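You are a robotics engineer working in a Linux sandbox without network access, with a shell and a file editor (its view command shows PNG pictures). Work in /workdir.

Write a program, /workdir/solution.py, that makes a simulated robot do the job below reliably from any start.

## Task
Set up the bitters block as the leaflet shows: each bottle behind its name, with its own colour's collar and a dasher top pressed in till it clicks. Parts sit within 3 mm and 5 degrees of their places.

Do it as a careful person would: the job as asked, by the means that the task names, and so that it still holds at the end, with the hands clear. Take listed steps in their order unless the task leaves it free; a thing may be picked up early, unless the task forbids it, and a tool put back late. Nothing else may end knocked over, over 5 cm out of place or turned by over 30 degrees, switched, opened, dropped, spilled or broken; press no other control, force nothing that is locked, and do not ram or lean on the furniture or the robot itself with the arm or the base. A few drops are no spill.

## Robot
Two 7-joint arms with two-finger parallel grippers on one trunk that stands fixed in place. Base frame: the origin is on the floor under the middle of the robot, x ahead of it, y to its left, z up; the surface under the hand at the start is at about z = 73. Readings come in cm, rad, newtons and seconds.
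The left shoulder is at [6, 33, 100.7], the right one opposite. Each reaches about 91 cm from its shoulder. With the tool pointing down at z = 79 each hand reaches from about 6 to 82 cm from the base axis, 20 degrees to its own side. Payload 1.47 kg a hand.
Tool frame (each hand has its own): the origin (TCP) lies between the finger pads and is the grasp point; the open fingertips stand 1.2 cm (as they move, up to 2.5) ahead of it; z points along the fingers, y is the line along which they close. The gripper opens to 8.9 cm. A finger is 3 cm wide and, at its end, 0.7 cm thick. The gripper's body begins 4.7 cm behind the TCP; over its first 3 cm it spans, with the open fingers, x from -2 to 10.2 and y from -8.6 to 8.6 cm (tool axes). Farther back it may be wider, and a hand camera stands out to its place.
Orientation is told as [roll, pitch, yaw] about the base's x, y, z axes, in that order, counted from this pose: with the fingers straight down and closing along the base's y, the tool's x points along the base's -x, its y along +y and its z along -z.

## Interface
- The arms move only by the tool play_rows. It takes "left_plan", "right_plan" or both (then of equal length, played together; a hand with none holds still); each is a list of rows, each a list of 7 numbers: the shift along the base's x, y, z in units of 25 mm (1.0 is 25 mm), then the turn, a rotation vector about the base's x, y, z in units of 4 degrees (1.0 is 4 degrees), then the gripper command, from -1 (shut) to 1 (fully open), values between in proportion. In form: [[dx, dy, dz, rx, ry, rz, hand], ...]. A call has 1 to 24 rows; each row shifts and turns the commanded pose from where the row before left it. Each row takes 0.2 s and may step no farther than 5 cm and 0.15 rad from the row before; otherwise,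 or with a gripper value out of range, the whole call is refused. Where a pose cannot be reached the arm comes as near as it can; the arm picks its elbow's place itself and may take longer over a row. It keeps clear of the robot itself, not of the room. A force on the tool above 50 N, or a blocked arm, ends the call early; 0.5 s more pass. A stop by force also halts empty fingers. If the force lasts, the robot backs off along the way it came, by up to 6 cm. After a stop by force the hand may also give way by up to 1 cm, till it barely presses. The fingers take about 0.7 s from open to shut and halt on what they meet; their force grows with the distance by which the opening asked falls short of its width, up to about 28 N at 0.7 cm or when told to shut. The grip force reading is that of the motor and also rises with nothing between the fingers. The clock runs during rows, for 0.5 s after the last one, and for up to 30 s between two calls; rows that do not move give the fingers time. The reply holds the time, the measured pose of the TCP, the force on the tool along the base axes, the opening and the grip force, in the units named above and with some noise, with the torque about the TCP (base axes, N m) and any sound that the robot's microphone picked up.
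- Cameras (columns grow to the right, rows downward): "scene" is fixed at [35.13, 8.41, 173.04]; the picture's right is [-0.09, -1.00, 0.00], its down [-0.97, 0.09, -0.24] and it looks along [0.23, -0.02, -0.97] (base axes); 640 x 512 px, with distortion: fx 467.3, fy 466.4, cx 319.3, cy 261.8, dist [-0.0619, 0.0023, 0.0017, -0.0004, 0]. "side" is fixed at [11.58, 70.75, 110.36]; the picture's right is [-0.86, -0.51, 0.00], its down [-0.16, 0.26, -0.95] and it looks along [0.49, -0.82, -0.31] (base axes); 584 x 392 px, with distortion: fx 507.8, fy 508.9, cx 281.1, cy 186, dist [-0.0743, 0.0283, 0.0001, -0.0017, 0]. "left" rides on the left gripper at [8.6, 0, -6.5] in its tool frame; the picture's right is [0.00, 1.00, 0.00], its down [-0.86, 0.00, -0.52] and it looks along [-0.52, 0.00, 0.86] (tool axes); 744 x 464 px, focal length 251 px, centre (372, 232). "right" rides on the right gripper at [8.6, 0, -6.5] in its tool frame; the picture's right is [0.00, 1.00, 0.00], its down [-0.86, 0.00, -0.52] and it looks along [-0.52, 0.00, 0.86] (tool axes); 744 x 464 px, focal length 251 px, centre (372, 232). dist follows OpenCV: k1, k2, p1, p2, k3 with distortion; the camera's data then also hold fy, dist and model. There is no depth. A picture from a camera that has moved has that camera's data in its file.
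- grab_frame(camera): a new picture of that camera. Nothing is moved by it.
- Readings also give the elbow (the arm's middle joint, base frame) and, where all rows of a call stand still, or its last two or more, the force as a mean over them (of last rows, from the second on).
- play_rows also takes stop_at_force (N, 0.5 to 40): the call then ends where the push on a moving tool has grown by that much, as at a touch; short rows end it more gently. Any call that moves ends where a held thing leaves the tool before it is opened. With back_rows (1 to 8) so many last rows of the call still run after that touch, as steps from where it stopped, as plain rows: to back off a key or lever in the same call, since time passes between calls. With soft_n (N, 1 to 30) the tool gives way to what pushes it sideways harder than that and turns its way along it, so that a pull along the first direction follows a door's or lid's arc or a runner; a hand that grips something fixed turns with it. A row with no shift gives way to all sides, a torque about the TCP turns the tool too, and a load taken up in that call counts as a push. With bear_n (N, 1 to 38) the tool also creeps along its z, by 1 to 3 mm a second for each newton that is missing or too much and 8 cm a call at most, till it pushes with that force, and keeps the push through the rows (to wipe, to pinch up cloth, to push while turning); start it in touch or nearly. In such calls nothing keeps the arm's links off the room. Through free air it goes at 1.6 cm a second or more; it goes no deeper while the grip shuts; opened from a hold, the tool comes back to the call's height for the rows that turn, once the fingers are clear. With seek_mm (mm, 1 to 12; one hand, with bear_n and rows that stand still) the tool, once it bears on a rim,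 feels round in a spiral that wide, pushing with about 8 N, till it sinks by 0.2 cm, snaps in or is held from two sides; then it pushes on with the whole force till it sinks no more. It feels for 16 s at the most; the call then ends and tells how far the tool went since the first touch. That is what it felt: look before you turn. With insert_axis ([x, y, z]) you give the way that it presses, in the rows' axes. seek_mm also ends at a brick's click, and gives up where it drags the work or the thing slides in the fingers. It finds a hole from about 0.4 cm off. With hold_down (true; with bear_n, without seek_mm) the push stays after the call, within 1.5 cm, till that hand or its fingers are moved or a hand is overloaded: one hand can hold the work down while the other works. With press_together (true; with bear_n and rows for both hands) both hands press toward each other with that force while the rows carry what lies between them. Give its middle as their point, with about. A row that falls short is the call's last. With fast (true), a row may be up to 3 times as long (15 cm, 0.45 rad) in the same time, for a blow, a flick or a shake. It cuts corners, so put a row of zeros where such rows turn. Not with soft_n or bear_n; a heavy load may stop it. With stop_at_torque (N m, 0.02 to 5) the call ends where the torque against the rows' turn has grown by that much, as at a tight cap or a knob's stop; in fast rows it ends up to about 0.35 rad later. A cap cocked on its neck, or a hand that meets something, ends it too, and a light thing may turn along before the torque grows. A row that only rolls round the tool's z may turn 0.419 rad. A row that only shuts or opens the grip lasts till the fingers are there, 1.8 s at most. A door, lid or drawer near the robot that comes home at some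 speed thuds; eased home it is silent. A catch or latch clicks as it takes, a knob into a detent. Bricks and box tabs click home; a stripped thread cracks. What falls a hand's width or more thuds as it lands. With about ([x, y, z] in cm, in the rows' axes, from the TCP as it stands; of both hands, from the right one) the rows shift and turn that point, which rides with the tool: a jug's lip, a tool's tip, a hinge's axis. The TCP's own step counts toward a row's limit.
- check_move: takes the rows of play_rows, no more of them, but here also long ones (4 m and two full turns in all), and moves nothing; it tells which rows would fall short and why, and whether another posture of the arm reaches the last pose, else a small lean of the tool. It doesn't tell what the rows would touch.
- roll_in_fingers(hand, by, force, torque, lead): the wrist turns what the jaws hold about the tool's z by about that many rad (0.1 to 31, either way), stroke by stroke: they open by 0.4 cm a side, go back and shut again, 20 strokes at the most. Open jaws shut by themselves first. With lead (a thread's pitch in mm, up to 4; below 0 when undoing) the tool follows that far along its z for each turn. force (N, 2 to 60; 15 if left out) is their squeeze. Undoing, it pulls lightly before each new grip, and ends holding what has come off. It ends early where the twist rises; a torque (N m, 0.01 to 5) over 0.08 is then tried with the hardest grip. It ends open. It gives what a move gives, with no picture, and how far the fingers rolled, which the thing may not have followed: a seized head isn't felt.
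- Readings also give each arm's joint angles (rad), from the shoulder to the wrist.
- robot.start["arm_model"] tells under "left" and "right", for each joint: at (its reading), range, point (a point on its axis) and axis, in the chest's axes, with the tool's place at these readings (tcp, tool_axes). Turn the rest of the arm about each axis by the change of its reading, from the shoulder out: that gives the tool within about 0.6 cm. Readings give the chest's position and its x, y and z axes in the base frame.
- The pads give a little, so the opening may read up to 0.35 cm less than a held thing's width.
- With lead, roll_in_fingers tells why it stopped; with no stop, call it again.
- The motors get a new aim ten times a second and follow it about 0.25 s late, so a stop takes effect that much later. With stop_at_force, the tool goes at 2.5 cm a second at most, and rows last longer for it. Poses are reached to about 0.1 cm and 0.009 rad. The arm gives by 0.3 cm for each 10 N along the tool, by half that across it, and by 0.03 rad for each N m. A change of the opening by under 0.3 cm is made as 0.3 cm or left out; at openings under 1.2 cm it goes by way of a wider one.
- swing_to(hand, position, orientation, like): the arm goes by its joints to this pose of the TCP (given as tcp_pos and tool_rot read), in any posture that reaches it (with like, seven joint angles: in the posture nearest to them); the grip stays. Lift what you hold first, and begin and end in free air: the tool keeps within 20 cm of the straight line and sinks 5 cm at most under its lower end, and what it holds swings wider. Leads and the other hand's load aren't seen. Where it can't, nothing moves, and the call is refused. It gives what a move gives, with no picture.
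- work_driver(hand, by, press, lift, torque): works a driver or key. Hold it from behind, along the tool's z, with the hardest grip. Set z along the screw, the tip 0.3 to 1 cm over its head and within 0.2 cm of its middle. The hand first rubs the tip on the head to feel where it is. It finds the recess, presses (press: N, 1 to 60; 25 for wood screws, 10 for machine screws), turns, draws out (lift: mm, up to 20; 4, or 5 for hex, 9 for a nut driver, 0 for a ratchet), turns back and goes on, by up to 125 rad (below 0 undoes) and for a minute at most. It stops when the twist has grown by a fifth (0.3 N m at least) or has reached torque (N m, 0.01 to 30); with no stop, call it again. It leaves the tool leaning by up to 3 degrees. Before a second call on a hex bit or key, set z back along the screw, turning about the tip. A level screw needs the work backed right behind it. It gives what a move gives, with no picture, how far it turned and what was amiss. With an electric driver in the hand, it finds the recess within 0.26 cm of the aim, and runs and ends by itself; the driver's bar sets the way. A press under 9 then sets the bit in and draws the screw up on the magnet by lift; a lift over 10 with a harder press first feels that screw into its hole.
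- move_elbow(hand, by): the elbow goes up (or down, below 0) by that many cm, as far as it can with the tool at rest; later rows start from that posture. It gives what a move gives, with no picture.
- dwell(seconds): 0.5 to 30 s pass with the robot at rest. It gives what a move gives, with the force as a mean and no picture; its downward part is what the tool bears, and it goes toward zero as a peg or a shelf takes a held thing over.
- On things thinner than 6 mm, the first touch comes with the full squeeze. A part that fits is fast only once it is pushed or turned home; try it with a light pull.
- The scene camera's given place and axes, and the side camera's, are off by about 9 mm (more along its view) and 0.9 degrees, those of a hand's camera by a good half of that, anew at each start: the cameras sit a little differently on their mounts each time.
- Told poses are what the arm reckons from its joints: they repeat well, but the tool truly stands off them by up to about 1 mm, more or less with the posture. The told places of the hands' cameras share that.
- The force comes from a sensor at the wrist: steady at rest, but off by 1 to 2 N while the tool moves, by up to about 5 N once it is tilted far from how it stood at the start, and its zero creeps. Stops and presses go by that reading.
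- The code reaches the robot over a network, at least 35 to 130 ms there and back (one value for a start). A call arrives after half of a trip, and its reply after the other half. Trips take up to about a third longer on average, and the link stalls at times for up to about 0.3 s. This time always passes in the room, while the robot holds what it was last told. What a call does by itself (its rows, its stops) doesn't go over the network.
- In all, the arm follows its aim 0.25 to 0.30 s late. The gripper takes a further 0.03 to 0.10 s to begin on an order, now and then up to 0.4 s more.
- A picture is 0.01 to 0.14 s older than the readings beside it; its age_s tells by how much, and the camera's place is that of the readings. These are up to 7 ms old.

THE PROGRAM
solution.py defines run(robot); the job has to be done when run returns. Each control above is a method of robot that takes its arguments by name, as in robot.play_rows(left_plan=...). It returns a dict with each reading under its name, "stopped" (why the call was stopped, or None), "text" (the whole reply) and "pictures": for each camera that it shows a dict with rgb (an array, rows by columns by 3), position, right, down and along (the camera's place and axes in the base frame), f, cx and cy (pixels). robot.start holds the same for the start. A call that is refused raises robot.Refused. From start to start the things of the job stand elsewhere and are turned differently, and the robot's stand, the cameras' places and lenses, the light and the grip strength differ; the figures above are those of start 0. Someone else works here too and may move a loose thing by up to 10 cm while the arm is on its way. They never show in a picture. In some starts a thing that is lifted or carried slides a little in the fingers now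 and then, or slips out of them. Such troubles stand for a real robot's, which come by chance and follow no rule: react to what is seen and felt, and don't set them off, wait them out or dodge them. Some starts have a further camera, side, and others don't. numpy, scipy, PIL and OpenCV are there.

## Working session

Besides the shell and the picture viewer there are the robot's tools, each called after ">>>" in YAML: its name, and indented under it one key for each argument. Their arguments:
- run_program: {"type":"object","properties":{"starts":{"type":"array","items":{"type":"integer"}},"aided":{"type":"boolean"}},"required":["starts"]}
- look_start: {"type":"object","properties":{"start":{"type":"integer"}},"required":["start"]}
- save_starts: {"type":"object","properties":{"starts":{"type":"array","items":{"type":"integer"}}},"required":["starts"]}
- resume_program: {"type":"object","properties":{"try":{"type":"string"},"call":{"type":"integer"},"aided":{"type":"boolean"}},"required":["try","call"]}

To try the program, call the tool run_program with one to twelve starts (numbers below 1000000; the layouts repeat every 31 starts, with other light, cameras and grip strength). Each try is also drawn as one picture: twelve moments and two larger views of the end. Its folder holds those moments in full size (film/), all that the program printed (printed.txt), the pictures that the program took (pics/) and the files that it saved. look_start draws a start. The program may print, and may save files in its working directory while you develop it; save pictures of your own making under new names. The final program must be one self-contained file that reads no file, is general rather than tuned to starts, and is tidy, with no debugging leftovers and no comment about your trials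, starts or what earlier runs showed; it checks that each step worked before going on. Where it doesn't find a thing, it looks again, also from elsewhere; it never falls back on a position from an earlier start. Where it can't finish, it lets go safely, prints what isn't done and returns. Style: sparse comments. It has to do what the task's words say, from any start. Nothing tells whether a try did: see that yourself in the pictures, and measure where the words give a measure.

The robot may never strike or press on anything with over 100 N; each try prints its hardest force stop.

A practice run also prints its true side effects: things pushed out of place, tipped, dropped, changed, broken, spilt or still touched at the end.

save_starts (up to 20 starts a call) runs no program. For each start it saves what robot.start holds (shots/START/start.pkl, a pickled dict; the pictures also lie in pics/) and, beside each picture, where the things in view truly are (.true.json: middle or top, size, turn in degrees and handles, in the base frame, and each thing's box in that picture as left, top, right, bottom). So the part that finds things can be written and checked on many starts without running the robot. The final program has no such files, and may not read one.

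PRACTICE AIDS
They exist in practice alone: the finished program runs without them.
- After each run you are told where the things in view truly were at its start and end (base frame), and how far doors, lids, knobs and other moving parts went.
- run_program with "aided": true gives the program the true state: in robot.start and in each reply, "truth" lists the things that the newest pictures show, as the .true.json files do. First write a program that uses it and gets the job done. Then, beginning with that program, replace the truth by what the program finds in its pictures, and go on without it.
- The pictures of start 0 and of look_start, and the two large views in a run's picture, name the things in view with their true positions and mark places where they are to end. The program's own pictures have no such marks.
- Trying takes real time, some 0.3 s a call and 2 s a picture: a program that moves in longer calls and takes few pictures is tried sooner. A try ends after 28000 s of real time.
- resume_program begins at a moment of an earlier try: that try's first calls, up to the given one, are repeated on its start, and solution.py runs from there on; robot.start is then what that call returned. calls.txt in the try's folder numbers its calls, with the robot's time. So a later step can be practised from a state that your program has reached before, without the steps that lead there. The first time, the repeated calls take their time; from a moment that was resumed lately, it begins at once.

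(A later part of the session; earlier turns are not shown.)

```bash
cd /workdir; ls; ls dev tmp runs; cat dev/p1_vision.py
```

```text
dev
pics
runs
shots
solution.py
start0
tmp
dev:
__pycache__
kin.py
p1_vision.py
p2_motion.py
p3_job.py
probe.py
probe2.py
vis0.py

runs:
003_start4
004_start0
005_start0
006_start0
007_start0
008_start0
009_start18
009_start2
009_start20
009_start23
009_start4
009_start9

tmp:
a.py
cal.py
common.py
m0.png
m1.png
m2.png
m3.png
mont.py
mountL.pkl
mounts.pkl
v.png
v2.png
v3.png
"""Set up the bitters block: bottles, then collars, then dasher tops. Lengths are in cm, angles in degrees."""
import copy
from typing import NamedTuple

import cv2
import numpy as np
from scipy.ndimage import gaussian_filter1d
from scipy.spatial import cKDTree
from scipy.spatial.transform import Rotation

TABLE = 73.0
UP = np.array([0, 0, 1.0])
COLOURS = ('red', 'orange', 'green', 'blue')
BENCH = (24, 92, -56, 56)

BLOCK_TOP, HOLE_FLOOR = 4.0, 0.6
HOLES = np.array([1.5, .5, -.5, -1.5]) * 7.4
RACK_TOP, RACK_FLOOR = 2.0, 0.6
SOCKETS = np.array([1.5, .5, -.5, -1.5]) * 4.8
LEDGE, MOUTH, CORK = 8.6, 11.4, 1.4
BOTTLE = [(2.05, 0), (2.25, .25), (2.25, 3.3), (2.25, 5.9), (2.15, 6.45), (1.35, 8.35), (1.33, LEDGE), (1.02, LEDGE),
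          (1.02, 11.33)]
TOP = [(.56, 0), (.68, .35), (.68, CORK), (1.25, CORK), (1.25, 2.4), (1.1, 2.55), (.42, 2.55), (.22, 4.2)]

WOOD = np.array([.41, .328, .262], np.float32)
# Chroma seen from the wood's: direction, onset, half width, fall-off beside it, full strength.
HUES = {'red': (-29, .04, .012, 3.2, .12), 'orange': (-12, .05, .018, 3.5, .09), 'green': (131, .04, .025, 2., .1),
        'blue': (199, .11, .03, 2.5, .07), 'cork': (-7, .035, .02, 2., .05)}


class Trouble(Exception):
    """A step did not go as it should."""


# ---------------------------------------------------------------- shapes

def rot(vector):
    return Rotation.from_rotvec(vector).as_matrix()


def turned(yaw, tilt=0):
    return Rotation.from_euler('yz', [tilt, yaw], degrees=True).as_matrix()


def ahead(heading):
    return np.array([np.cos(np.radians(heading)), np.sin(np.radians(heading)), 0])


def circle(r, z, x=0, y=0, n=40):
    a = np.arange(n) * 2 * np.pi / n
    return np.c_[x + r * np.cos(a), y + r * np.sin(a), np.full(n, z)]


def rect(x0, x1, y0, y1, z, n=10):
    c = np.array([[x0, y0, z], [x1, y0, z], [x1, y1, z], [x0, y1, z], [x0, y0, z]], float)
    return np.vstack([np.linspace(a, b, n, endpoint=False) for a, b in zip(c, c[1:])])


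def lathe(profile):
    return np.array([circle(r, z) for r, z in profile])


def finger_tip(opening):
    """How far the fingertips stand ahead of the TCP."""
    return np.sqrt(30.25 - (opening / 2 - .9) ** 2) - 3.0


class Part:
    """A stack of convex rings whose outline shows in a picture, and what sets it off there."""

    def __init__(self, rings, look, bore=None, keep=None):
        self.rings, self.look, self.bore, self.keep = np.array(rings), look, bore, keep
        steps = [np.linspace(a, b, 8) for a, b in zip(self.rings, self.rings[1:])] or [self.rings]
        self.skin = np.vstack(steps + ([] if bore is None else [bore])).reshape(-1, 3)


class Thing:
    """solids: (half x, half y, radius, bottom, top). probes: (points, look, weight)."""
    parts, solids, probes = (), (), ()

    def __init__(self, colour=None):
        self.colour, self.pos, self.R = colour, np.zeros(3), np.eye(3)
        self.found = self.seated = False

    def __str__(self):
        return ' '.join(filter(None, (self.colour, type(self).__name__.lower())))

    def world(self, points):
        return np.asarray(points, float) @ self.R.T + self.pos

    def at(self, pos, R):
        other = copy.copy(self)
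        other.pos, other.R = np.array(pos, float), R
        return other

    def take_pose(self, other):
        self.pos, self.R, self.found = other.pos, other.R, True

    @property
    def tilt(self):
        return np.degrees(np.arccos(np.clip(self.R[2, 2], -1, 1)))

    def distance(self, points):
        p = (points - self.pos) @ self.R
        out = []
        for hx, hy, r, z0, z1 in self.solids:
            side = np.linalg.norm(np.maximum(np.abs(p[..., :2]) - (hx, hy), 0), axis=-1) - r
            end = np.maximum(z0 - p[..., 2], p[..., 2] - z1)
            out.append(np.hypot(np.maximum(side, 0), np.maximum(end, 0)) + np.minimum(np.maximum(side, end), 0))
        return np.min(out, 0)

    def heights(self):
        z = self.world(np.vstack([p.skin for p in self.parts]))[:, 2]
        return z.min(), z.max()


class Block(Thing):
    solids = [(4.2, 15.5, 0, 0, BLOCK_TOP)]
    probes = [(np.array([(-3.3, y + d, BLOCK_TOP) for y in HOLES for d in (-1.3, 0, 1.3)]), 'colour', 1),
              (np.array([(-3.3, y, BLOCK_TOP) for y in np.arange(-2, 3) * 7.4]), 'colour', -1)]

    def __init__(self):
        super().__init__()
        self.name_holes(['colour'] * 4)

    def name_holes(self, colours):
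        self.holes = dict(zip(colours, HOLES))
        self.parts = [Part([rect(-3.9, -2.72, y - 2, y + 2, BLOCK_TOP)], c) for c, y in zip(colours, HOLES)]
        self.parts += [Part([circle(2.42, BLOCK_TOP, 0, y)], 'dark') for y in HOLES]

    def seat(self, colour):
        return self.world([0, self.holes[colour], HOLE_FLOOR])


class Rack(Thing):
    solids = [(2, 9.5, 0, 0, RACK_TOP)]
    parts = [Part([rect(-2, 2, -9.5, 9.5, RACK_TOP, 30)], 'light')]
    probes = [(np.array([(x, y, RACK_TOP) for y in (0, 4.8, -4.8, 9, -9) for x in (0, -1.4, 1.4)]), 'white', 1),
              (rect(-3.4, 3.4, -10.8, 10.8, RACK_TOP, 4), 'white', -1)]


class Bottle(Thing):
    solids = [(0, 0, 2.25, 0, 7), (0, 0, 1.7, 7, LEDGE), (0, 0, 1.03, LEDGE, MOUTH)]
    width, opening, grip_height, lowest_grip = 2.04, 4.2, 10.2, 9.0
    lying = [(90, 2.25)]

    def __init__(self, colour):
        super().__init__(colour)
        self.whole = [Part(lathe(BOTTLE), colour)]
        self.upper = [Part(lathe(BOTTLE[2:]), colour, keep=lambda p: p[:, 2] > 3.6)]
        body = [circle(r, z, n=6) for r, z in ((0, 6.5), (1.6, 1.5), (1.7, 5.6), (.8, 8), (.5, 9.5), (.5, 10.8))]
        self.probes = [(np.vstack(body), colour, 1), (np.vstack([circle(3.4, z, n=8) for z in (1, 5.5, 10)]), colour, -.6)]

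    @property
    def parts(self):
        return self.upper if self.seated else self.whole


class Collar(Thing):
    solids = [(0, 0, 1.56, 0, 1.3)]
    width, opening, grip_height, lowest_grip = 3.1, 4.5, .65, .2
    lying = [(90, 1.55)]

    def __init__(self, colour):
        super().__init__(colour)
        self.parts = [Part(lathe([(1.55, 0), (1.55, 1.3)]), colour, lathe([(1.14, 0), (1.14, 1.3)]))]
        self.probes = [(circle(1.35, .9, n=12), colour, 1), (circle(2.3, .65, n=12), colour, -.8),
                       (circle(.2, .65, n=3), colour, -.3)]


class Top(Thing):
    solids = [(0, 0, .68, 0, CORK), (0, 0, 1.25, CORK, 2.55), (0, 0, .4, 2.55, 4.2)]
    width, opening, grip_height, lowest_grip = 2.5, 3.7, 1.9, CORK + .12
    lying = [(66, .51), (90, 1.25), (122, 2.41)]
    whole = [Part(lathe(TOP), 'any')]
    crown = [Part(lathe(TOP[3:6]), 'any'), Part([circle(1.1, 2.55)], 'any'), Part(lathe(TOP[6:]), 'any')]
    parts = crown
    probes = [(np.vstack([circle(.3, z, n=3) for z in (.4, .9)]), 'cork', .6),
              (np.vstack([circle(r, z, n=4) for r, z in ((.5, 2), (0, 3.2))]), 'steel', .6),
              (np.vstack([circle(2, z, n=6) for z in (-.3, 2, 4.4)]), 'cork', -.5),
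              (np.vstack([circle(2.2, z, n=6) for z in (2, 4.4)]), 'steel', -.4)]


class Fingers(Thing):
    def __init__(self, view):
        super().__init__()
        tip, y = finger_tip(view.opening), view.opening / 2
        self.pos, self.R = view.tool_pos, view.tool_R

        def straight_edges(p):
            return (p[:, 2] > tip - 1.9) & ((p[:, 2] < tip - .35) | (np.abs(p[:, 0]) < 1.1))
        self.parts = [Part([rect(-1.5, 1.5, s * y, s * (y + .66), z) for z in (tip, tip - 2.3)], 'finger',
                           keep=straight_edges) for s in (1, -1)]


# ---------------------------------------------------------------- pictures

def strength(rgb, look):
    """About 0 on the bench, 1 or more on what has that look."""
    total = rgb.sum(-1)
    if look == 'colour':
        return np.max([strength(rgb, c) for c in COLOURS], 0)
    if look == 'light':
        return total / 250
    if look == 'dark':
        return -total / 120
    if look == 'finger':
        return -rgb[..., 0] / 50
    if look == 'steel':
        return (rgb[..., 2] - .72 * rgb[..., 0]) / 14
    if look == 'white':
        return np.minimum((rgb[..., 2] - .68 * rgb[..., 0]) / 12, (rgb.min(-1) - 80) / 30)
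    r, g = ((rgb[..., k] - WOOD[k] * total) / (total + 15) for k in (0, 1))
    angle, onset, half, fall, full = HUES[look]
    c, s = np.cos(np.radians(angle)), np.sin(np.radians(angle))
    return np.maximum(r * c + g * s - onset - fall * np.maximum(np.abs(g * c - r * s) - half, 0), -onset) / full


class View:
    """A picture of a hand's camera. mount is the camera's offset from its told place, shared by its views."""
    PLACE = np.array([8.62, 0, -6.53])
    AXES = turned(0, -31.15) @ turned(90)

    def __init__(self, picture, mount, opening, gain=None):
        self.told_pos = np.array(picture['position'], float)
        self.told_R = np.c_[picture['right'], picture['down'], picture['along']]
        self.tool_R = self.told_R @ self.AXES.T
        self.tool_pos = self.told_pos - self.tool_R @ self.PLACE
        self.f, self.centre = picture['f'], np.array([picture['cx'], picture['cy']])
        self.mount, self.opening, self.shift, self.maps = mount, opening, np.zeros(3), {}
        self.img = picture['rgb'].astype(np.float32)
        self.size = np.array(self.img.shape[1::-1])
        self.place_camera()
        self.shade([])
        self.gain = self.white_balance() if gain is None else gain
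        self.img *= self.gain

    def place_camera(self):
        self.pos = self.told_pos + self.told_R @ self.mount[:3] + self.shift
        self.R = self.told_R @ rot(self.mount[3:])

    def white_balance(self):
        wood = np.array([(x, y, TABLE) for x in range(34, 62) for y in range(-22, 26)], float)
        pixel, seen = self.pixels(wood)
        rgb = self.img[pixel][seen] + 1
        gain = WOOD / np.median(rgb / rgb.sum(1, keepdims=True), 0)
        return (gain * 300 / np.median((rgb * gain).sum(1))).astype(np.float32)

    def project(self, points):
        p = (points - self.pos) @ self.R
        return p[..., :2] / np.maximum(p[..., 2:], .5) * self.f + self.centre, p[..., 2]

    def pixels(self, points, owner=None):
        """Where the points show, and whether nothing known hides them."""
        uv, depth = self.project(points)
        inside = ((uv > 4) & (uv < self.size - 5)).all(-1)
        uv = np.clip(np.round(uv), 0, self.size - 1).astype(int)
        pixel = uv[..., 1], uv[..., 0]
        return pixel, inside & ((self.depth[pixel] > depth - .5) | (self.owner[pixel] == self.numbers.get(owner, -1)))

    def shade(self, things):
        """Note what the fingers and the given things hide."""
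        tip, y = finger_tip(self.opening), self.opening / 2
        self.numbers = {t: n + 2 for n, t in enumerate(things)} | {'fingers': 1}
        hulls = []
        for s in (1, -1):
            for box in ([rect(-1.55, 1.55, s * y, s * (y + .75), tip), rect(-1.6, 1.6, s * y, s * (y + 1.8), tip - 4)],
                        [rect(-2, 2, s * y, s * (y + 3.8), tip - 4.2), rect(-2, 2, s, s * 9, -6)]):
                hulls.append((0., 1, self.project(np.vstack(box) @ self.tool_R.T + self.tool_pos)[0]))
        for thing in things:
            for hx, hy, r, z0, z1 in thing.solids:
                rings = [circle(r, z, n=16) if r else rect(-hx, hx, -hy, hy, z, 1) for z in (z0, z1)]
                uv, depth = self.project(thing.world(np.vstack(rings)))
                if depth.min() > 1:
                    hulls.append((depth.mean() if r else depth.max(), self.numbers[thing], uv))
        self.depth = np.full(self.img.shape[:2], 1e3, np.float32)
        self.owner = np.zeros(self.img.shape[:2], np.uint8)
        for depth, number, uv in sorted(hulls, key=lambda h: -h[0]):
            hull = cv2.convexHull(np.int32(np.round(uv)))
            for canvas, value in ((self.depth, float(depth)), (self.owner, number)):
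                cv2.fillConvexPoly(canvas, hull, value)
                cv2.polylines(canvas, [hull], True, value, 3)

    def map(self, look):
        if look not in self.maps:
            self.maps[look] = np.clip(strength(cv2.GaussianBlur(self.img, (0, 0), .8), look), 0, 1).astype(np.float16)
        return self.maps[look]

    def sample(self, uv):
        uv = uv.astype(np.float32)
        return cv2.remap(self.img, uv[..., 0], uv[..., 1], cv2.INTER_LINEAR, borderMode=cv2.BORDER_REPLICATE)

    def outline(self, thing, part, owner, fine=4):
        """The part's visible outline: pixels, outward normals and the points in space."""
        uv, depth = self.project(thing.world(part.rings))
        low, high = np.maximum(uv.min((0, 1)) - 2, -5), np.minimum(uv.max((0, 1)) + 2, self.size + 5)
        if depth.min() < 2 or (high - low).min() < 4:
            return None
        mask = np.zeros(np.int32((high - low) * fine)[::-1], np.uint8)

        def fill(points, value):
            corners = np.int32(np.round((points.reshape(-1, 2) - low) * fine * 16))
            cv2.fillConvexPoly(mask, cv2.convexHull(corners), value, shift=4)
        for k in range(max(len(uv) - 1, 1)):
            fill(uv[k:k + 2], 1)
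        if part.bore is not None:
            ends = [cv2.convexHull(np.float32(p)) for p in self.project(thing.world(part.bore))[0]]
            area, through = cv2.intersectConvexConvex(*ends)
            if area > 20:
                fill(through, 0)
        found = [np.zeros((0, 4))]
        for c in cv2.findContours(mask, cv2.RETR_LIST, cv2.CHAIN_APPROX_NONE)[0]:
            c = gaussian_filter1d(c[:, 0].astype(float), 2, axis=0, mode='wrap')
            along = np.roll(c, -5, 0) - np.roll(c, 5, 0)
            length = np.linalg.norm(along, axis=1)
            k = np.arange(0, len(c), max(6, len(c) // 120))
            k = k[length[k] > 9.3]
            found.append(np.c_[c[k] / fine + low, along[k, ::-1] * (-1, 1) / length[k, None]])
        uv, normal = np.hsplit(np.vstack(found), 2)
        skin, depth = self.project(thing.world(part.skin))
        near = cKDTree(skin).query(uv)[1]
        points = np.c_[(uv - self.centre) / self.f, np.ones(len(uv))] * depth[near, None] @ self.R.T + self.pos
        ok = self.pixels(points, owner)[1]
        if part.keep:
            ok &= part.keep(part.skin[near])
        return (uv[ok], normal[ok], points[ok]) if ok.sum() >= 3 else None

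    def edges(self, uv, normal, look, reach):
        """How far out along each normal the edge lies, and how clear it is (0 to 1)."""
        t = np.arange(-reach - 3, reach + 3.01, .5)
        beside = normal[:, ::-1] * (1, -1)
        profile = sum(self.sample((uv + s * beside)[:, None] + t[:, None] * normal[:, None]) for s in (-.8, 0, .8)) / 3
        slope = gaussian_filter1d(profile, 1.4, axis=1, order=1, mode='nearest')
        if look == 'any':
            step = 9 * np.linalg.norm(slope, axis=2) / (profile.mean(2) + 30)
        else:
            step = -6 * gaussian_filter1d(np.minimum(strength(profile, look), 4), 1.8, axis=1, order=1, mode='nearest')
        peaks = step[:, 6:-6] * (step[:, 6:-6] >= np.maximum(step[:, 5:-7], step[:, 7:-5]))
        best = np.argmax(peaks * np.exp(-.5 * (t[6:-6] / reach) ** 2), 1)
        row = np.arange(len(uv))
        window = best[:, None] + np.arange(3, 10)
        jump = profile[row, best + 9] - profile[row, best + 3]
        weight = np.maximum(np.einsum('nwc,nc->nw', slope[row[:, None], window], jump), 0) ** 2 + 1e-6
        return (weight * t[window]).sum(1) / weight.sum(1), np.clip((peaks[row, best] - .12) / .3, 0, 1)


def equations(view, thing, owner, reach):
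    """Edge offsets, their clearness, and their derivatives by the thing's pose and by the camera's mount."""
    out = [np.zeros((0, 14))]
    for part in thing.parts:
        outline = view.outline(thing, part, owner)
        if outline:
            uv, normal, points = outline
            p = (points - view.pos) @ view.R
            g = np.c_[normal, -(normal * p[:, :2]).sum(1) / p[:, 2]] * (view.f / p[:, 2:])
            gw = g @ view.R.T
            offset, clear = view.edges(uv, normal, part.look, reach)
            out.append(np.c_[offset, clear, gw, np.cross(points - thing.pos, gw), -g, -np.cross(p, g)])
    out = np.vstack(out)
    return out[:, 0], out[:, 1], out[:, 2:8], out[:, 8:]


def robust_step(J, offset, clear, sigma, so_far, reach):
    step = np.zeros(len(sigma))
    for scale in (reach, reach / 2, reach / 3, max(reach / 4, .5)):
        w = .5 * clear / (1 + ((offset - J @ step) / scale) ** 2)
        step = np.linalg.solve(J.T @ (J * w[:, None]) + np.diag(sigma ** -2), J.T @ (w * offset) - so_far / sigma ** 2)
    return step


ON_TABLE = (2, 2, 0, 0, 0, 0)
TURNING = (2, 2, 0, 0, 0, .3)


def fit(views, thing, sigma, owner=None, axes=np.eye(3), reaches=(6, 4, 2.5, 2)):
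    """Lay the thing's outline on the edges in the views. sigma: its freedom along and about the axes (cm, rad).

    Returns the moved copy and the share of its outline that lies on an edge."""
    sigma = np.array(sigma, float)
    basis, sigma = np.kron(np.eye(2), axes)[:, sigma > 0], sigma[sigma > 0]
    total, owner = np.zeros(len(sigma)), owner or thing
    for reach in reaches:
        offset, clear, J = (np.concatenate(a) for a in zip(*(equations(v, thing, owner, reach)[:3] for v in views)))
        if len(offset) < 12:
            return thing, 0.
        step = robust_step(J @ basis, offset, clear, sigma, total, reach)
        total += step
        move = basis @ step
        thing = thing.at(thing.pos + move[:3], rot(move[3:]) @ thing.R)
    return thing, float(np.mean(clear * (np.abs(offset - J @ move) < 1)))


def calibrate(views, things, reaches):
    """Find how the camera sits on its mount, from its own fingers and from things seen in several views."""
    first = 6 + 3 * len(views)
    sigma = np.r_[np.repeat([.6, .01], 3), np.full(first - 6, .04), np.tile([2, 2, .1, 1e-4, 1e-4, .2], len(things))]
    mount, total = views[0].mount, np.zeros(len(sigma))
    total[:6] = mount
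    for reach in reaches:
        rows = []
        for j, view in enumerate(views):
            for i, thing in enumerate([*things, Fingers(view)]):
                offset, clear, by_pose, by_mount = equations(view, thing, thing if thing.solids else 'fingers', reach)
                J = np.zeros((len(offset), len(sigma)))
                J[:, :6] = by_mount
                if thing.solids:
                    J[:, 6 + 3 * j:9 + 3 * j] = -by_pose[:, :3]
                    J[:, first + 6 * i:first + 6 * i + 6] = by_pose
                rows.append((J, offset, clear * (1 if thing.solids else .3)))
        step = robust_step(*(np.concatenate(a) for a in zip(*rows)), sigma, total, reach)
        total += step
        mount[:] = total[:6]
        for j, view in enumerate(views):
            view.shift = total[6 + 3 * j:9 + 3 * j].copy()
            view.place_camera()
        for thing, move in zip(things, step[first:].reshape(-1, 6)):
            thing.pos, thing.R = thing.pos + move[:3], rot(move[3:]) @ thing.R


def candidates(views, thing, attitudes, area, count=4, step=.4):
    """Likely poses of the thing, from the colours at its probes. attitudes: (R, height of its origin)."""
    x, y = np.meshgrid(np.arange(area[0], area[1], step), np.arange(area[2], area[3], step))
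    hits = []
    for R, z in attitudes:
        pos = np.c_[x.ravel(), y.ravel(), np.full(x.size, z)]
        points, look, _ = thing.probes[0]
        likely = np.zeros(len(pos), bool)
        for view in views:
            pixel, seen = view.pixels(pos + R @ points[0], thing)
            likely |= seen & (view.map(look)[pixel] > .3)
        pos = pos[likely]
        score = np.zeros(len(pos))
        for points, look, weight in thing.probes:
            total, number = np.zeros(len(pos)), np.zeros(len(pos))
            for view in views:
                pixel, seen = view.pixels(pos[:, None] + points @ R.T, thing)
                total += (view.map(look)[pixel] * seen).sum(1)
                number += seen.sum(1)
            score += weight * total / np.maximum(number, .7 * len(points))
        hits += [(score[k], thing.at(pos[k], R)) for k in np.argsort(-score)[:60] if score[k] > .25]
    best = []
    for _, hit in sorted(hits, key=lambda h: -h[0]):
        if len(best) < count and all(np.linalg.norm(hit.pos - b.pos) > 1.2 for b in best):
            best.append(hit)
    return best
```

```bash
cd /workdir; cat dev/p2_motion.py; cat dev/probe2.py; cat tmp/cal.py; cat tmp/common.py
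```

```text
# ---------------------------------------------------------------- arms

class Pose(NamedTuple):
    """The fingers point down and, by lean, toward heading. The camera is on the heading's side."""
    pos: np.ndarray
    heading: float
    lean: float

    @property
    def R(self):
        return turned(self.heading, -self.lean) @ np.diag([1., -1, -1])

    def moved(self, by):
        return self._replace(pos=self.pos + by)

    def level(self, z):
        return self._replace(pos=np.r_[self.pos[:2], z])

    def toward(self, other, share):
        return Pose(*(a + (b - a) * share for a, b in zip(self, other)))

    def span(self, other, length, angle):
        """How many steps of that length and angle lie between the two."""
        turn = np.hypot(other.heading - self.heading, other.lean - self.lean)
        return max(np.linalg.norm(other.pos - self.pos) / length, turn / angle)


def unit(v):
    return v / (np.linalg.norm(v) + 1e-9)


def hand_spheres(opening):
    """Spheres (x, y, z, radius) that cover the hand; the first twelve are the fingers' ends."""
    tip, y = finger_tip(opening), opening / 2
    ends = [(x, s * (y + .35), tip - back, .5) for s in (1, -1) for x in (-1.15, 0, 1.15) for back in (.4, 1.5)]
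    rest = [(x, s * (y + out), tip - back, r) for s in (1, -1) for x in (-.8, .8)
            for out, back, r in ((.7, 3, 1), (1.5, 4.5, 1.3), (2.4, 6, 1.7), (2.2, 8.5, 2))]
    body = [(0, -2.5, -7, 2.8), (0, 2.5, -7, 2.8), (0, -1.5, -11, 4.4), (0, 1.5, -11, 4.4), (0, 0, -16, 5),
            (0, 0, -21, 5.5), (0, 0, -25, 6), (8.8, 0, -7, 3), (6, 0, -10, 2)]
    return np.array(ends + rest + body)


class Hand:
    def __init__(self, job, name):
        self.job, self.robot, self.name = job, job.robot, name
        self.side = 1 if name == 'left' else -1
        self.shoulder = np.add(job.robot.start['arm_model'][name]['point'][0], job.robot.start['chest position'])
        self.heading, self.lean, self.opening = -180. * self.side, 0., 8.9
        self.mount, self.gain = np.zeros(6), None
        self.home, self.home_joints = Pose(np.array([40, 38 * self.side, 103.]), 0, 10), None
        self.held = self.in_hand = None

    def reading(self, key):
        return self.job.readings[f'{self.name}_{key}']

    @property
    def pos(self):
        return np.array(self.reading('tcp_pos'))

    @property
    def R(self):
        return Rotation.from_euler('xyz', self.reading('tool_rot')).as_matrix() @ np.diag([-1., 1, -1])

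    @property
    def pose(self):
        return Pose(self.pos, self.heading, self.lean)

    @property
    def force(self):
        return np.array(self.reading('contact_force'))

    def bearing(self, pos):
        return np.degrees(np.arctan2(*(pos - self.shoulder)[1::-1]))

    def posture(self, pose):
        """With the elbow up: a cost that grows near the stretch, the wrist's singularity and its stops; arm spheres."""
        x, _, z = pose.R.T
        forearm = unit(pose.pos - self.shoulder)
        offset = unit(ahead(self.bearing(pose.pos)) - z * (z @ ahead(self.bearing(pose.pos))))
        for _ in range(8):
            wrist = pose.pos - 24.7 * z - 7.6 * offset
            reach, line = np.linalg.norm(wrist - self.shoulder), unit(wrist - self.shoulder)
            above = unit(UP - line * line[2])
            rise = np.arccos(np.clip((reach ** 2 + 29.8 ** 2 - 35.1 ** 2) / (2 * reach * 29.8), -1, 1))
            elbow = self.shoulder + 29.8 * (np.cos(rise) * line + np.sin(rise) * above)
            hinge = np.cross(line, above)
            forearm = rot(-.222 * hinge) @ unit(wrist - elbow)
            offset = unit(offset + unit(forearm - z * (z @ forearm)))
        bend = np.arccos(np.clip(forearm @ z, -1, 1))
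        roll = np.arccos(np.clip(unit(np.cross(z, forearm)) @ hinge, -1, 1))
        twist = np.arccos(np.clip(offset @ x, -1, 1))
        if not 22 < reach < 64.4 or bend < .15 or roll > 2 or twist > 2.8:
            return np.inf, None
        cost = (max(reach - 59, 0) / 3) ** 2 + (max(.55 - bend, 0) / .2) ** 2 + (max(roll - .9, 0) / .5) ** 2 \
            + (max(twist - 1.5, 0) / .8) ** 2
        return cost, np.c_[np.linspace(wrist, elbow, 5), np.full(5, 6.5)]

    def rows(self, poses):
        rows, pos, R = [], self.pos, self.R
        for pose in poses:
            turn = Rotation.from_matrix(pose.R @ R.T).as_rotvec(degrees=True)
            rows.append([*((pose.pos - pos) / 2.5), *(turn / 4), self.opening / 4.45 - 1])
            pos, R = pose.pos, pose.R
        return rows

    def reaches(self, way):
        legs = list(zip([self.pose, *way], way))
        steps = np.array([a.span(b, 10, 25) for a, b in legs])
        steps = 1 + (steps * min(1, (24 - len(legs)) / (steps.sum() + .01))).astype(int)
        poses = [a.toward(b, (k + 1) / n) for (a, b), n in zip(legs, steps) for k in range(n)]
        try:
            reply = self.robot.check_move(**{f'{self.name}_plan': np.array(self.rows(poses)).tolist()})
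        except self.robot.Refused:
            return False
        return 'would fall short' not in reply['text']

    def play(self, rows, **options):
        for k in range(0, len(rows), 24):
            reply = self.robot.play_rows(**{f'{self.name}_plan': np.array(rows[k:k + 24]).tolist()}, **options)
            self.note(reply)
            if reply['stopped'] or 'out of reach' in reply['text']:
                break
        return reply

    def note(self, reply):
        self.job.readings = reply
        x, y, _ = self.R.T
        self.heading += (np.degrees(np.arctan2(y[0], -y[1])) - self.heading + 180) % 360 - 180
        self.lean = np.degrees(np.arctan2(x[2], x @ ahead(self.heading)))
        if self.held:
            self.held.pos, self.held.R = self.pos + self.R @ self.in_hand.pos, self.R @ self.in_hand.R

    def move(self, *way):
        """Through free air, along straight legs that ease in and out."""
        poses = []
        for a, b in zip([self.pose, *way], way):
            n = int(a.span(b, 3.1, 5.3) + 1.8)
            poses += [a.toward(b, s * s * (3 - 2 * s)) for s in np.arange(1, n + 1) / n]
        for k in range(0, len(poses), 24):
            reply = self.play(self.rows(poses[k:k + 24]))
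            if reply['stopped'] or 'out of reach' in reply['text']:
                raise Trouble(f'the {self.name} arm did not get where it should: {reply["stopped"] or "out of reach"}')

    def shift(self, by, step=1., **options):
        """Shift the commanded pose; tells whether the move was stopped."""
        n = int(np.linalg.norm(by) / step) + 1
        return bool(self.play([[*(np.asarray(by) / n / 2.5), 0, 0, 0, self.opening / 4.45 - 1]] * n, **options)['stopped'])

    def align(self, goal, point=np.zeros(3)):
        """Bring a point of the tool frame right over the goal."""
        for _ in range(3):
            error = (goal - self.pos - self.R @ point) * (1, 1, 0)
            if np.linalg.norm(error) < .06:
                return
            self.shift(.9 * error)

    def grip(self, opening):
        self.opening = opening
        self.shift(np.zeros(3))

    def view(self, picture):
        view = View(picture, self.mount, self.reading('width'), self.gain)
        self.gain = view.gain
        return view

    def look(self):
        view = self.view(self.robot.grab_frame(camera=self.name)['pictures'][self.name])
        view.shade(self.job.known())
        return view
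import pickle
class Job:
    def __init__(s,robot): s.robot=robot; s.readings=robot.start
    def known(s): return []
def run(robot):
    job=Job(robot); shots=[]
    np.set_printoptions(precision=2,suppress=True,linewidth=200)
    for name in ('left','right'):
        h=Hand(job,name); s=h.side
        shots.append((name,robot.start['pictures'][name],8.89))
        for p in (Pose(np.array([50,24*s,101.]),-110*s,15),Pose(np.array([54,12*s,100.]),-35*s,25),Pose(np.array([54,0*s,93.]),-80*s,25),Pose(np.array([54,2*s,92.]),40*s,20),Pose(np.array([60,25*s,98.]),20*s,25),h.home):
            h.move(p); pic=robot.grab_frame(camera=name)['pictures'][name]; shots.append((name,pic,h.reading('width')))
            a=h.R.T@(pic['position']-h.pos); e=h.pos-p.pos
            h.note(robot.dwell(seconds=.5)); b=h.R.T@(pic['position']-h.pos)
            print(name,e,a,b,np.array(h.reading('joint angles')),round(h.posture(p)[0],2))
    pickle.dump((shots,robot.start.get('truth')),open('shots.pkl','wb'))
import sys; sys.path.insert(0,'/workdir/dev')
import p1_vision as V; from p1_vision import *; import pickle,time,glob
from common import truth
np.set_printoptions(precision=2,suppress=True,linewidth=200,legacy='1.25',floatmode='fixed')
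for d in sorted(glob.glob('/workdir/runs/009_*')):
    n=int(d.split('start')[1]); shots,_=pickle.load(open(d+'/shots.pkl','rb')); T={t['name']:t for t in truth(n)}
    for h in ('left','right'):
        t0=time.time(); m=np.zeros(6); S=[s for s in shots if s[0]==h]
        g=View(S[2][1],m,8.89).gain; W=[View(s[1],m,s[2],g) for s in S]
        calibrate(W[:3],[],(16,12,8,4,2)); 
        for v in W: v.place_camera(); v.shade([])
        m1=m.copy()
        b=Block(); c=candidates(W[2:3],b,[(turned(y),TABLE) for y in range(-60,61,3)],BENCH,2)
        b,qb=max((fit(W[2:3],x,TURNING,b) for x in c),key=lambda r:r[1])
        r=Rack(); c=candidates(W[2:3],r,[(turned(y),TABLE) for y in range(-90,90,5)],BENCH,2,.8)
        r,qr=max((fit(W[2:3],x,TURNING,r,reaches=(8,6,4,2.5,2)) for x in c),key=lambda r:r[1])
        th=[b,r]; q=[qb,qr]; names=['bitters block','dasher drying rack']
        for K,nm in ((Collar,' collar'),(Bottle,' dasher bottle')):
            for col in COLOURS:
                k=K(col); c=candidates(W[1:4],k,[(np.eye(3),TABLE)],BENCH,3)
                if not c: print('miss',k); continue
                x,qq=max((fit(W[1:4],x,ON_TABLE,k) for x in c),key=lambda r:r[1]); th.append(x); q.append(qq); names.append(col+nm)
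        t1=time.time()
        for v in W: v.shade(th)
        F=V.Fingers; V.Fingers=lambda v:Thing()
        calibrate(W,th,(5,3,2,2)); V.Fingers=F
        m2=m.copy(); fo=np.array([W[0].tool_R.T@(fit([v],Fingers(v),(.5,.5,.5,0,0,0),'fingers')[0].pos-v.tool_pos)*0+v.tool_R.T@(fit([v],Fingers(v),(.5,.5,.5,0,0,0),'fingers')[0].pos-v.tool_pos) for v in W])
        E=np.array([t.pos[:2]-T[nm]['centre'][:2] for t,nm in zip(th,names)])
        print(n,h[0],'fing-BA',View.AXES@(m1-m2)[:3],'rot',np.degrees(m2[3:]),'finger off',np.median(fo,0),'sd',fo.std(0),'err mean',E.mean(0),'max',np.abs(E).max().round(2),'z',np.mean([t.pos[2]-73 for t in th]).round(2),'qmin %.2f'%min(q),'t %.1f %.1f'%(t1-t0,time.time()-t1))
import pickle, numpy as np, cv2, json, glob
def truth(i):
    T={}
    for f in glob.glob(f'/workdir/shots/{i}/pics/*.true.json'):
        for t in json.load(open(f))['things']:
            T[(t['name'],tuple(t['centre']))]=t
    return list(T.values())
def start(i): return pickle.load(open(f'/workdir/shots/{i}/start.pkl','rb'))
```

View /workdir/start0/pics/000_scene.png

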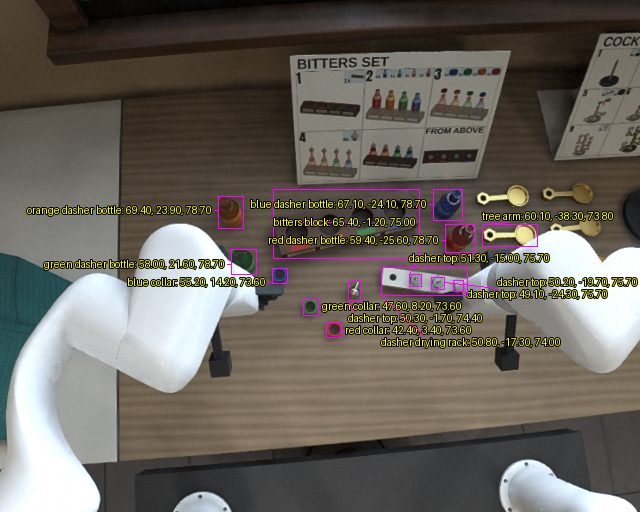

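```bash
cd /workdir/tmp; sed -e 's/^        t1=time.time()/        t1=time.time(); print([(nm,round(float(np.linalg.norm(t.pos[:2]-T[nm]["centre"][:2])),1),round(qq,2),T[nm]["centre"][:2]) for t,nm,qq in zip(th,names,q) if qq<.5]); continue/' cal.py > cal2.py; python cal2.py; cat mont.py; cat ../dev/vis0.py | sed -n '/def draw/,$p' | head -60
```

```text
[]
[('orange dasher bottle', 30.8, 0.12, [78.1, 28.2]), ('green dasher bottle', 21.2, 0.05, [64.6, 26.9])]
[('blue dasher bottle', 25.0, 0.04, [80.2, -27.3])]
[('orange dasher bottle', 5.7, 0.12, [71.9, 21.4])]
[('orange dasher bottle', 0.4, 0.47, [66.5, 17.7]), ('green dasher bottle', 0.1, 0.46, [44.4, 9.9]), ('blue dasher bottle', 18.5, 0.03, [67.2, -31.3])]
[]
[('blue dasher bottle', 8.5, 0.05, [75.7, -22.5])]
[('orange dasher bottle', 16.9, 0.11, [73.4, 28.6]), ('green dasher bottle', 3.4, 0.15, [63.1, 27.2])]
[]
[('red collar', 41.2, 0.25, [61.2, 29.2]), ('orange dasher bottle', 16.4, 0.13, [71.3, 31.2]), ('green dasher bottle', 34.7, 0.09, [63.8, 36.6]), ('blue dasher bottle', 1.5, 0.11, [61.7, -5.1])]
[('blue dasher bottle', 17.5, 0.01, [68.4, -27.2])]
[('orange dasher bottle', 23.9, 0.06, [72.7, 22.4])]
import sys,cv2,numpy as np,glob,os
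# mont.py out cols scale [x0,y0,x1,y1] files...
out,cols,sc=sys.argv[1],int(sys.argv[2]),float(sys.argv[3])
crop=None; files=sys.argv[4:]
if ',' in files[0]: crop=list(map(int,files[0].split(','))); files=files[1:]
L=[]
for f in files:
    im=cv2.imread(f)
    if 'left' in f or 'right' in f: im=im[::-1,::-1]
    if crop: im=im[crop[1]:crop[3],crop[0]:crop[2]]
    im=cv2.resize(im,None,fx=sc,fy=sc,interpolation=cv2.INTER_CUBIC)
    cv2.putText(im,os.path.basename(f)[:-4],(5,20),0,.6,(0,255,255),1)
    L.append(im)
h=max(i.shape[0] for i in L); w=max(i.shape[1] for i in L)
R=-(-len(L)//cols); M=np.zeros((R*h,cols*w,3),np.uint8)
for k,i in enumerate(L): M[k//cols*h:k//cols*h+i.shape[0],k%cols*w:k%cols*w+i.shape[1]]=i
cv2.imwrite(out,M)
def draw(view, things, centre=None, half=60, Z=5, log=None):
    im = np.clip(view.img * 1.3, 0, 255).astype(np.uint8)[:, :, ::-1]
    c = view.c if centre is None else view.project(np.array(centre, float))[0]
    lo = np.round(c - half)
    M = np.array([[Z, 0, -lo[0] * Z], [0, Z, -lo[1] * Z]], float)
    out = cv2.warpAffine(im, M, (int(2 * half * Z),) * 2, flags=cv2.INTER_CUBIC)
    for th in things:
        for part in th.parts:
            o = outline(view, th, part)
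            if o is None: continue
            for p in o[0]: cv2.circle(out, tuple(np.int32((p - lo) * Z)), 1, (255, 255, 0), -1)
    return out
def grid(L, cols):
    while len(L) % cols: L = L + [L[0] * 0]
    return np.vstack([np.hstack(L[i:i + cols]) for i in range(0, len(L), cols)])
```

```bash
cd /workdir; ls runs/009_start2 runs/009_start2/pics; cat runs/009_start2/printed.txt | head -30; cat runs/009_start2/calls.txt | head
```

```text
runs/009_start2:
calls.txt
film
film.png
pics
printed.txt
shots.pkl
solution.py

runs/009_start2/pics:
000_left.json
000_left.png
000_right.json
000_right.png
000_scene.json
000_scene.png
000_side.json
000_side.png
002_left.json
002_left.png
006_left.json
006_left.png
009_left.json
009_left.png
014_left.json
014_left.png
017_left.json
017_left.png
021_left.json
021_left.png
024_right.json
024_right.png
028_right.json
028_right.png
032_right.json
032_right.png
036_right.json
036_right.png
039_right.json
039_right.png
043_right.json
043_right.png
left [-0.02 -0.04  0.02] [ 8.67  0.05 -6.51] [ 8.69  0.05 -6.52] [ 1.51 -0.25 -1.32  1.98  0.02  1.26 -1.73] 0.28
left [0.04 0.02 0.  ] [ 8.61  0.08 -6.52] [ 8.61  0.06 -6.53] [ 1.18 -0.15 -0.78  2.22 -0.01  0.61 -0.21] 0.0
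left [ 0.04 -0.08 -0.05] [ 8.64  0.07 -6.55] [ 8.68  0.04 -6.51] [ 1.17  0.31 -0.72  1.93  0.77  0.83 -1.38] 0.0
left [ 0.03  0.07 -0.01] [ 8.61 -0.03 -6.56] [ 8.58 -0.03 -6.55] [ 1.72  0.82 -1.32  1.78  0.54  1.03  0.98] 0.02
left [-0.04  0.01 -0.02] [ 8.56  0.03 -6.59] [ 8.57  0.02 -6.6 ] [ 1.7   0.45 -1.59  2.12  0.37  0.67  0.29] 0.0
left [ 0.01 -0.02  0.06] [ 8.59  0.04 -6.55] [ 8.55  0.03 -6.58] [ 2.31  0.72 -2.63  2.43  0.43  1.22 -0.53] 0.0
right [ 0.01 -0.02 -0.02] [ 8.71 -0.07 -6.54] [ 8.69 -0.07 -6.53] [ 1.32 -0.13 -1.19  1.98  0.14  1.27 -1.83] 0.28
right [-0.01 -0.04  0.06] [ 8.6  -0.05 -6.55] [ 8.59 -0.03 -6.54] [ 1.09 -0.15 -0.68  2.23  0.    0.6  -0.22] 0.0
right [-0.02 -0.01 -0.09] [ 8.68 -0.09 -6.53] [ 8.71 -0.1  -6.51] [ 1.1   0.3  -0.65  1.93  0.73  0.82 -1.37] 0.0
right [-0.03  0.08  0.02] [ 8.6   0.06 -6.56] [ 8.58  0.04 -6.56] [ 1.69  0.74 -1.25  1.79  0.43  0.99  1.06] 0.02
right [ 0.   -0.12  0.03] [ 8.55 -0.03 -6.59] [ 8.6   0.02 -6.58] [ 1.71  0.36 -1.58  2.13  0.23  0.64  0.38] 0.0
right [-0.03  0.   -0.05] [ 8.56 -0.03 -6.57] [ 8.51  0.01 -6.57] [ 2.37  0.7  -2.68  2.44  0.39  1.2  -0.49] 0.0
1 3.6 s play_rows
2 3.7 s grab_frame
3 4.8 s dwell
4 8.6 s play_rows
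5 8.7 s grab_frame
6 9.7 s dwell
7 12.5 s play_rows
8 12.6 s grab_frame
9 13.7 s dwell
10 19.0 s play_rows
```

```bash
cd /workdir; d=runs/009_start2/pics; python tmp/mont.py tmp/m0.png 3 .8 $d/000_left.png $d/002_left.png $d/006_left.png $d/009_left.png $d/014_left.png $d/017_left.png $d/021_left.png $d/028_right.png $d/039_right.png
```

```text
(no output)
```

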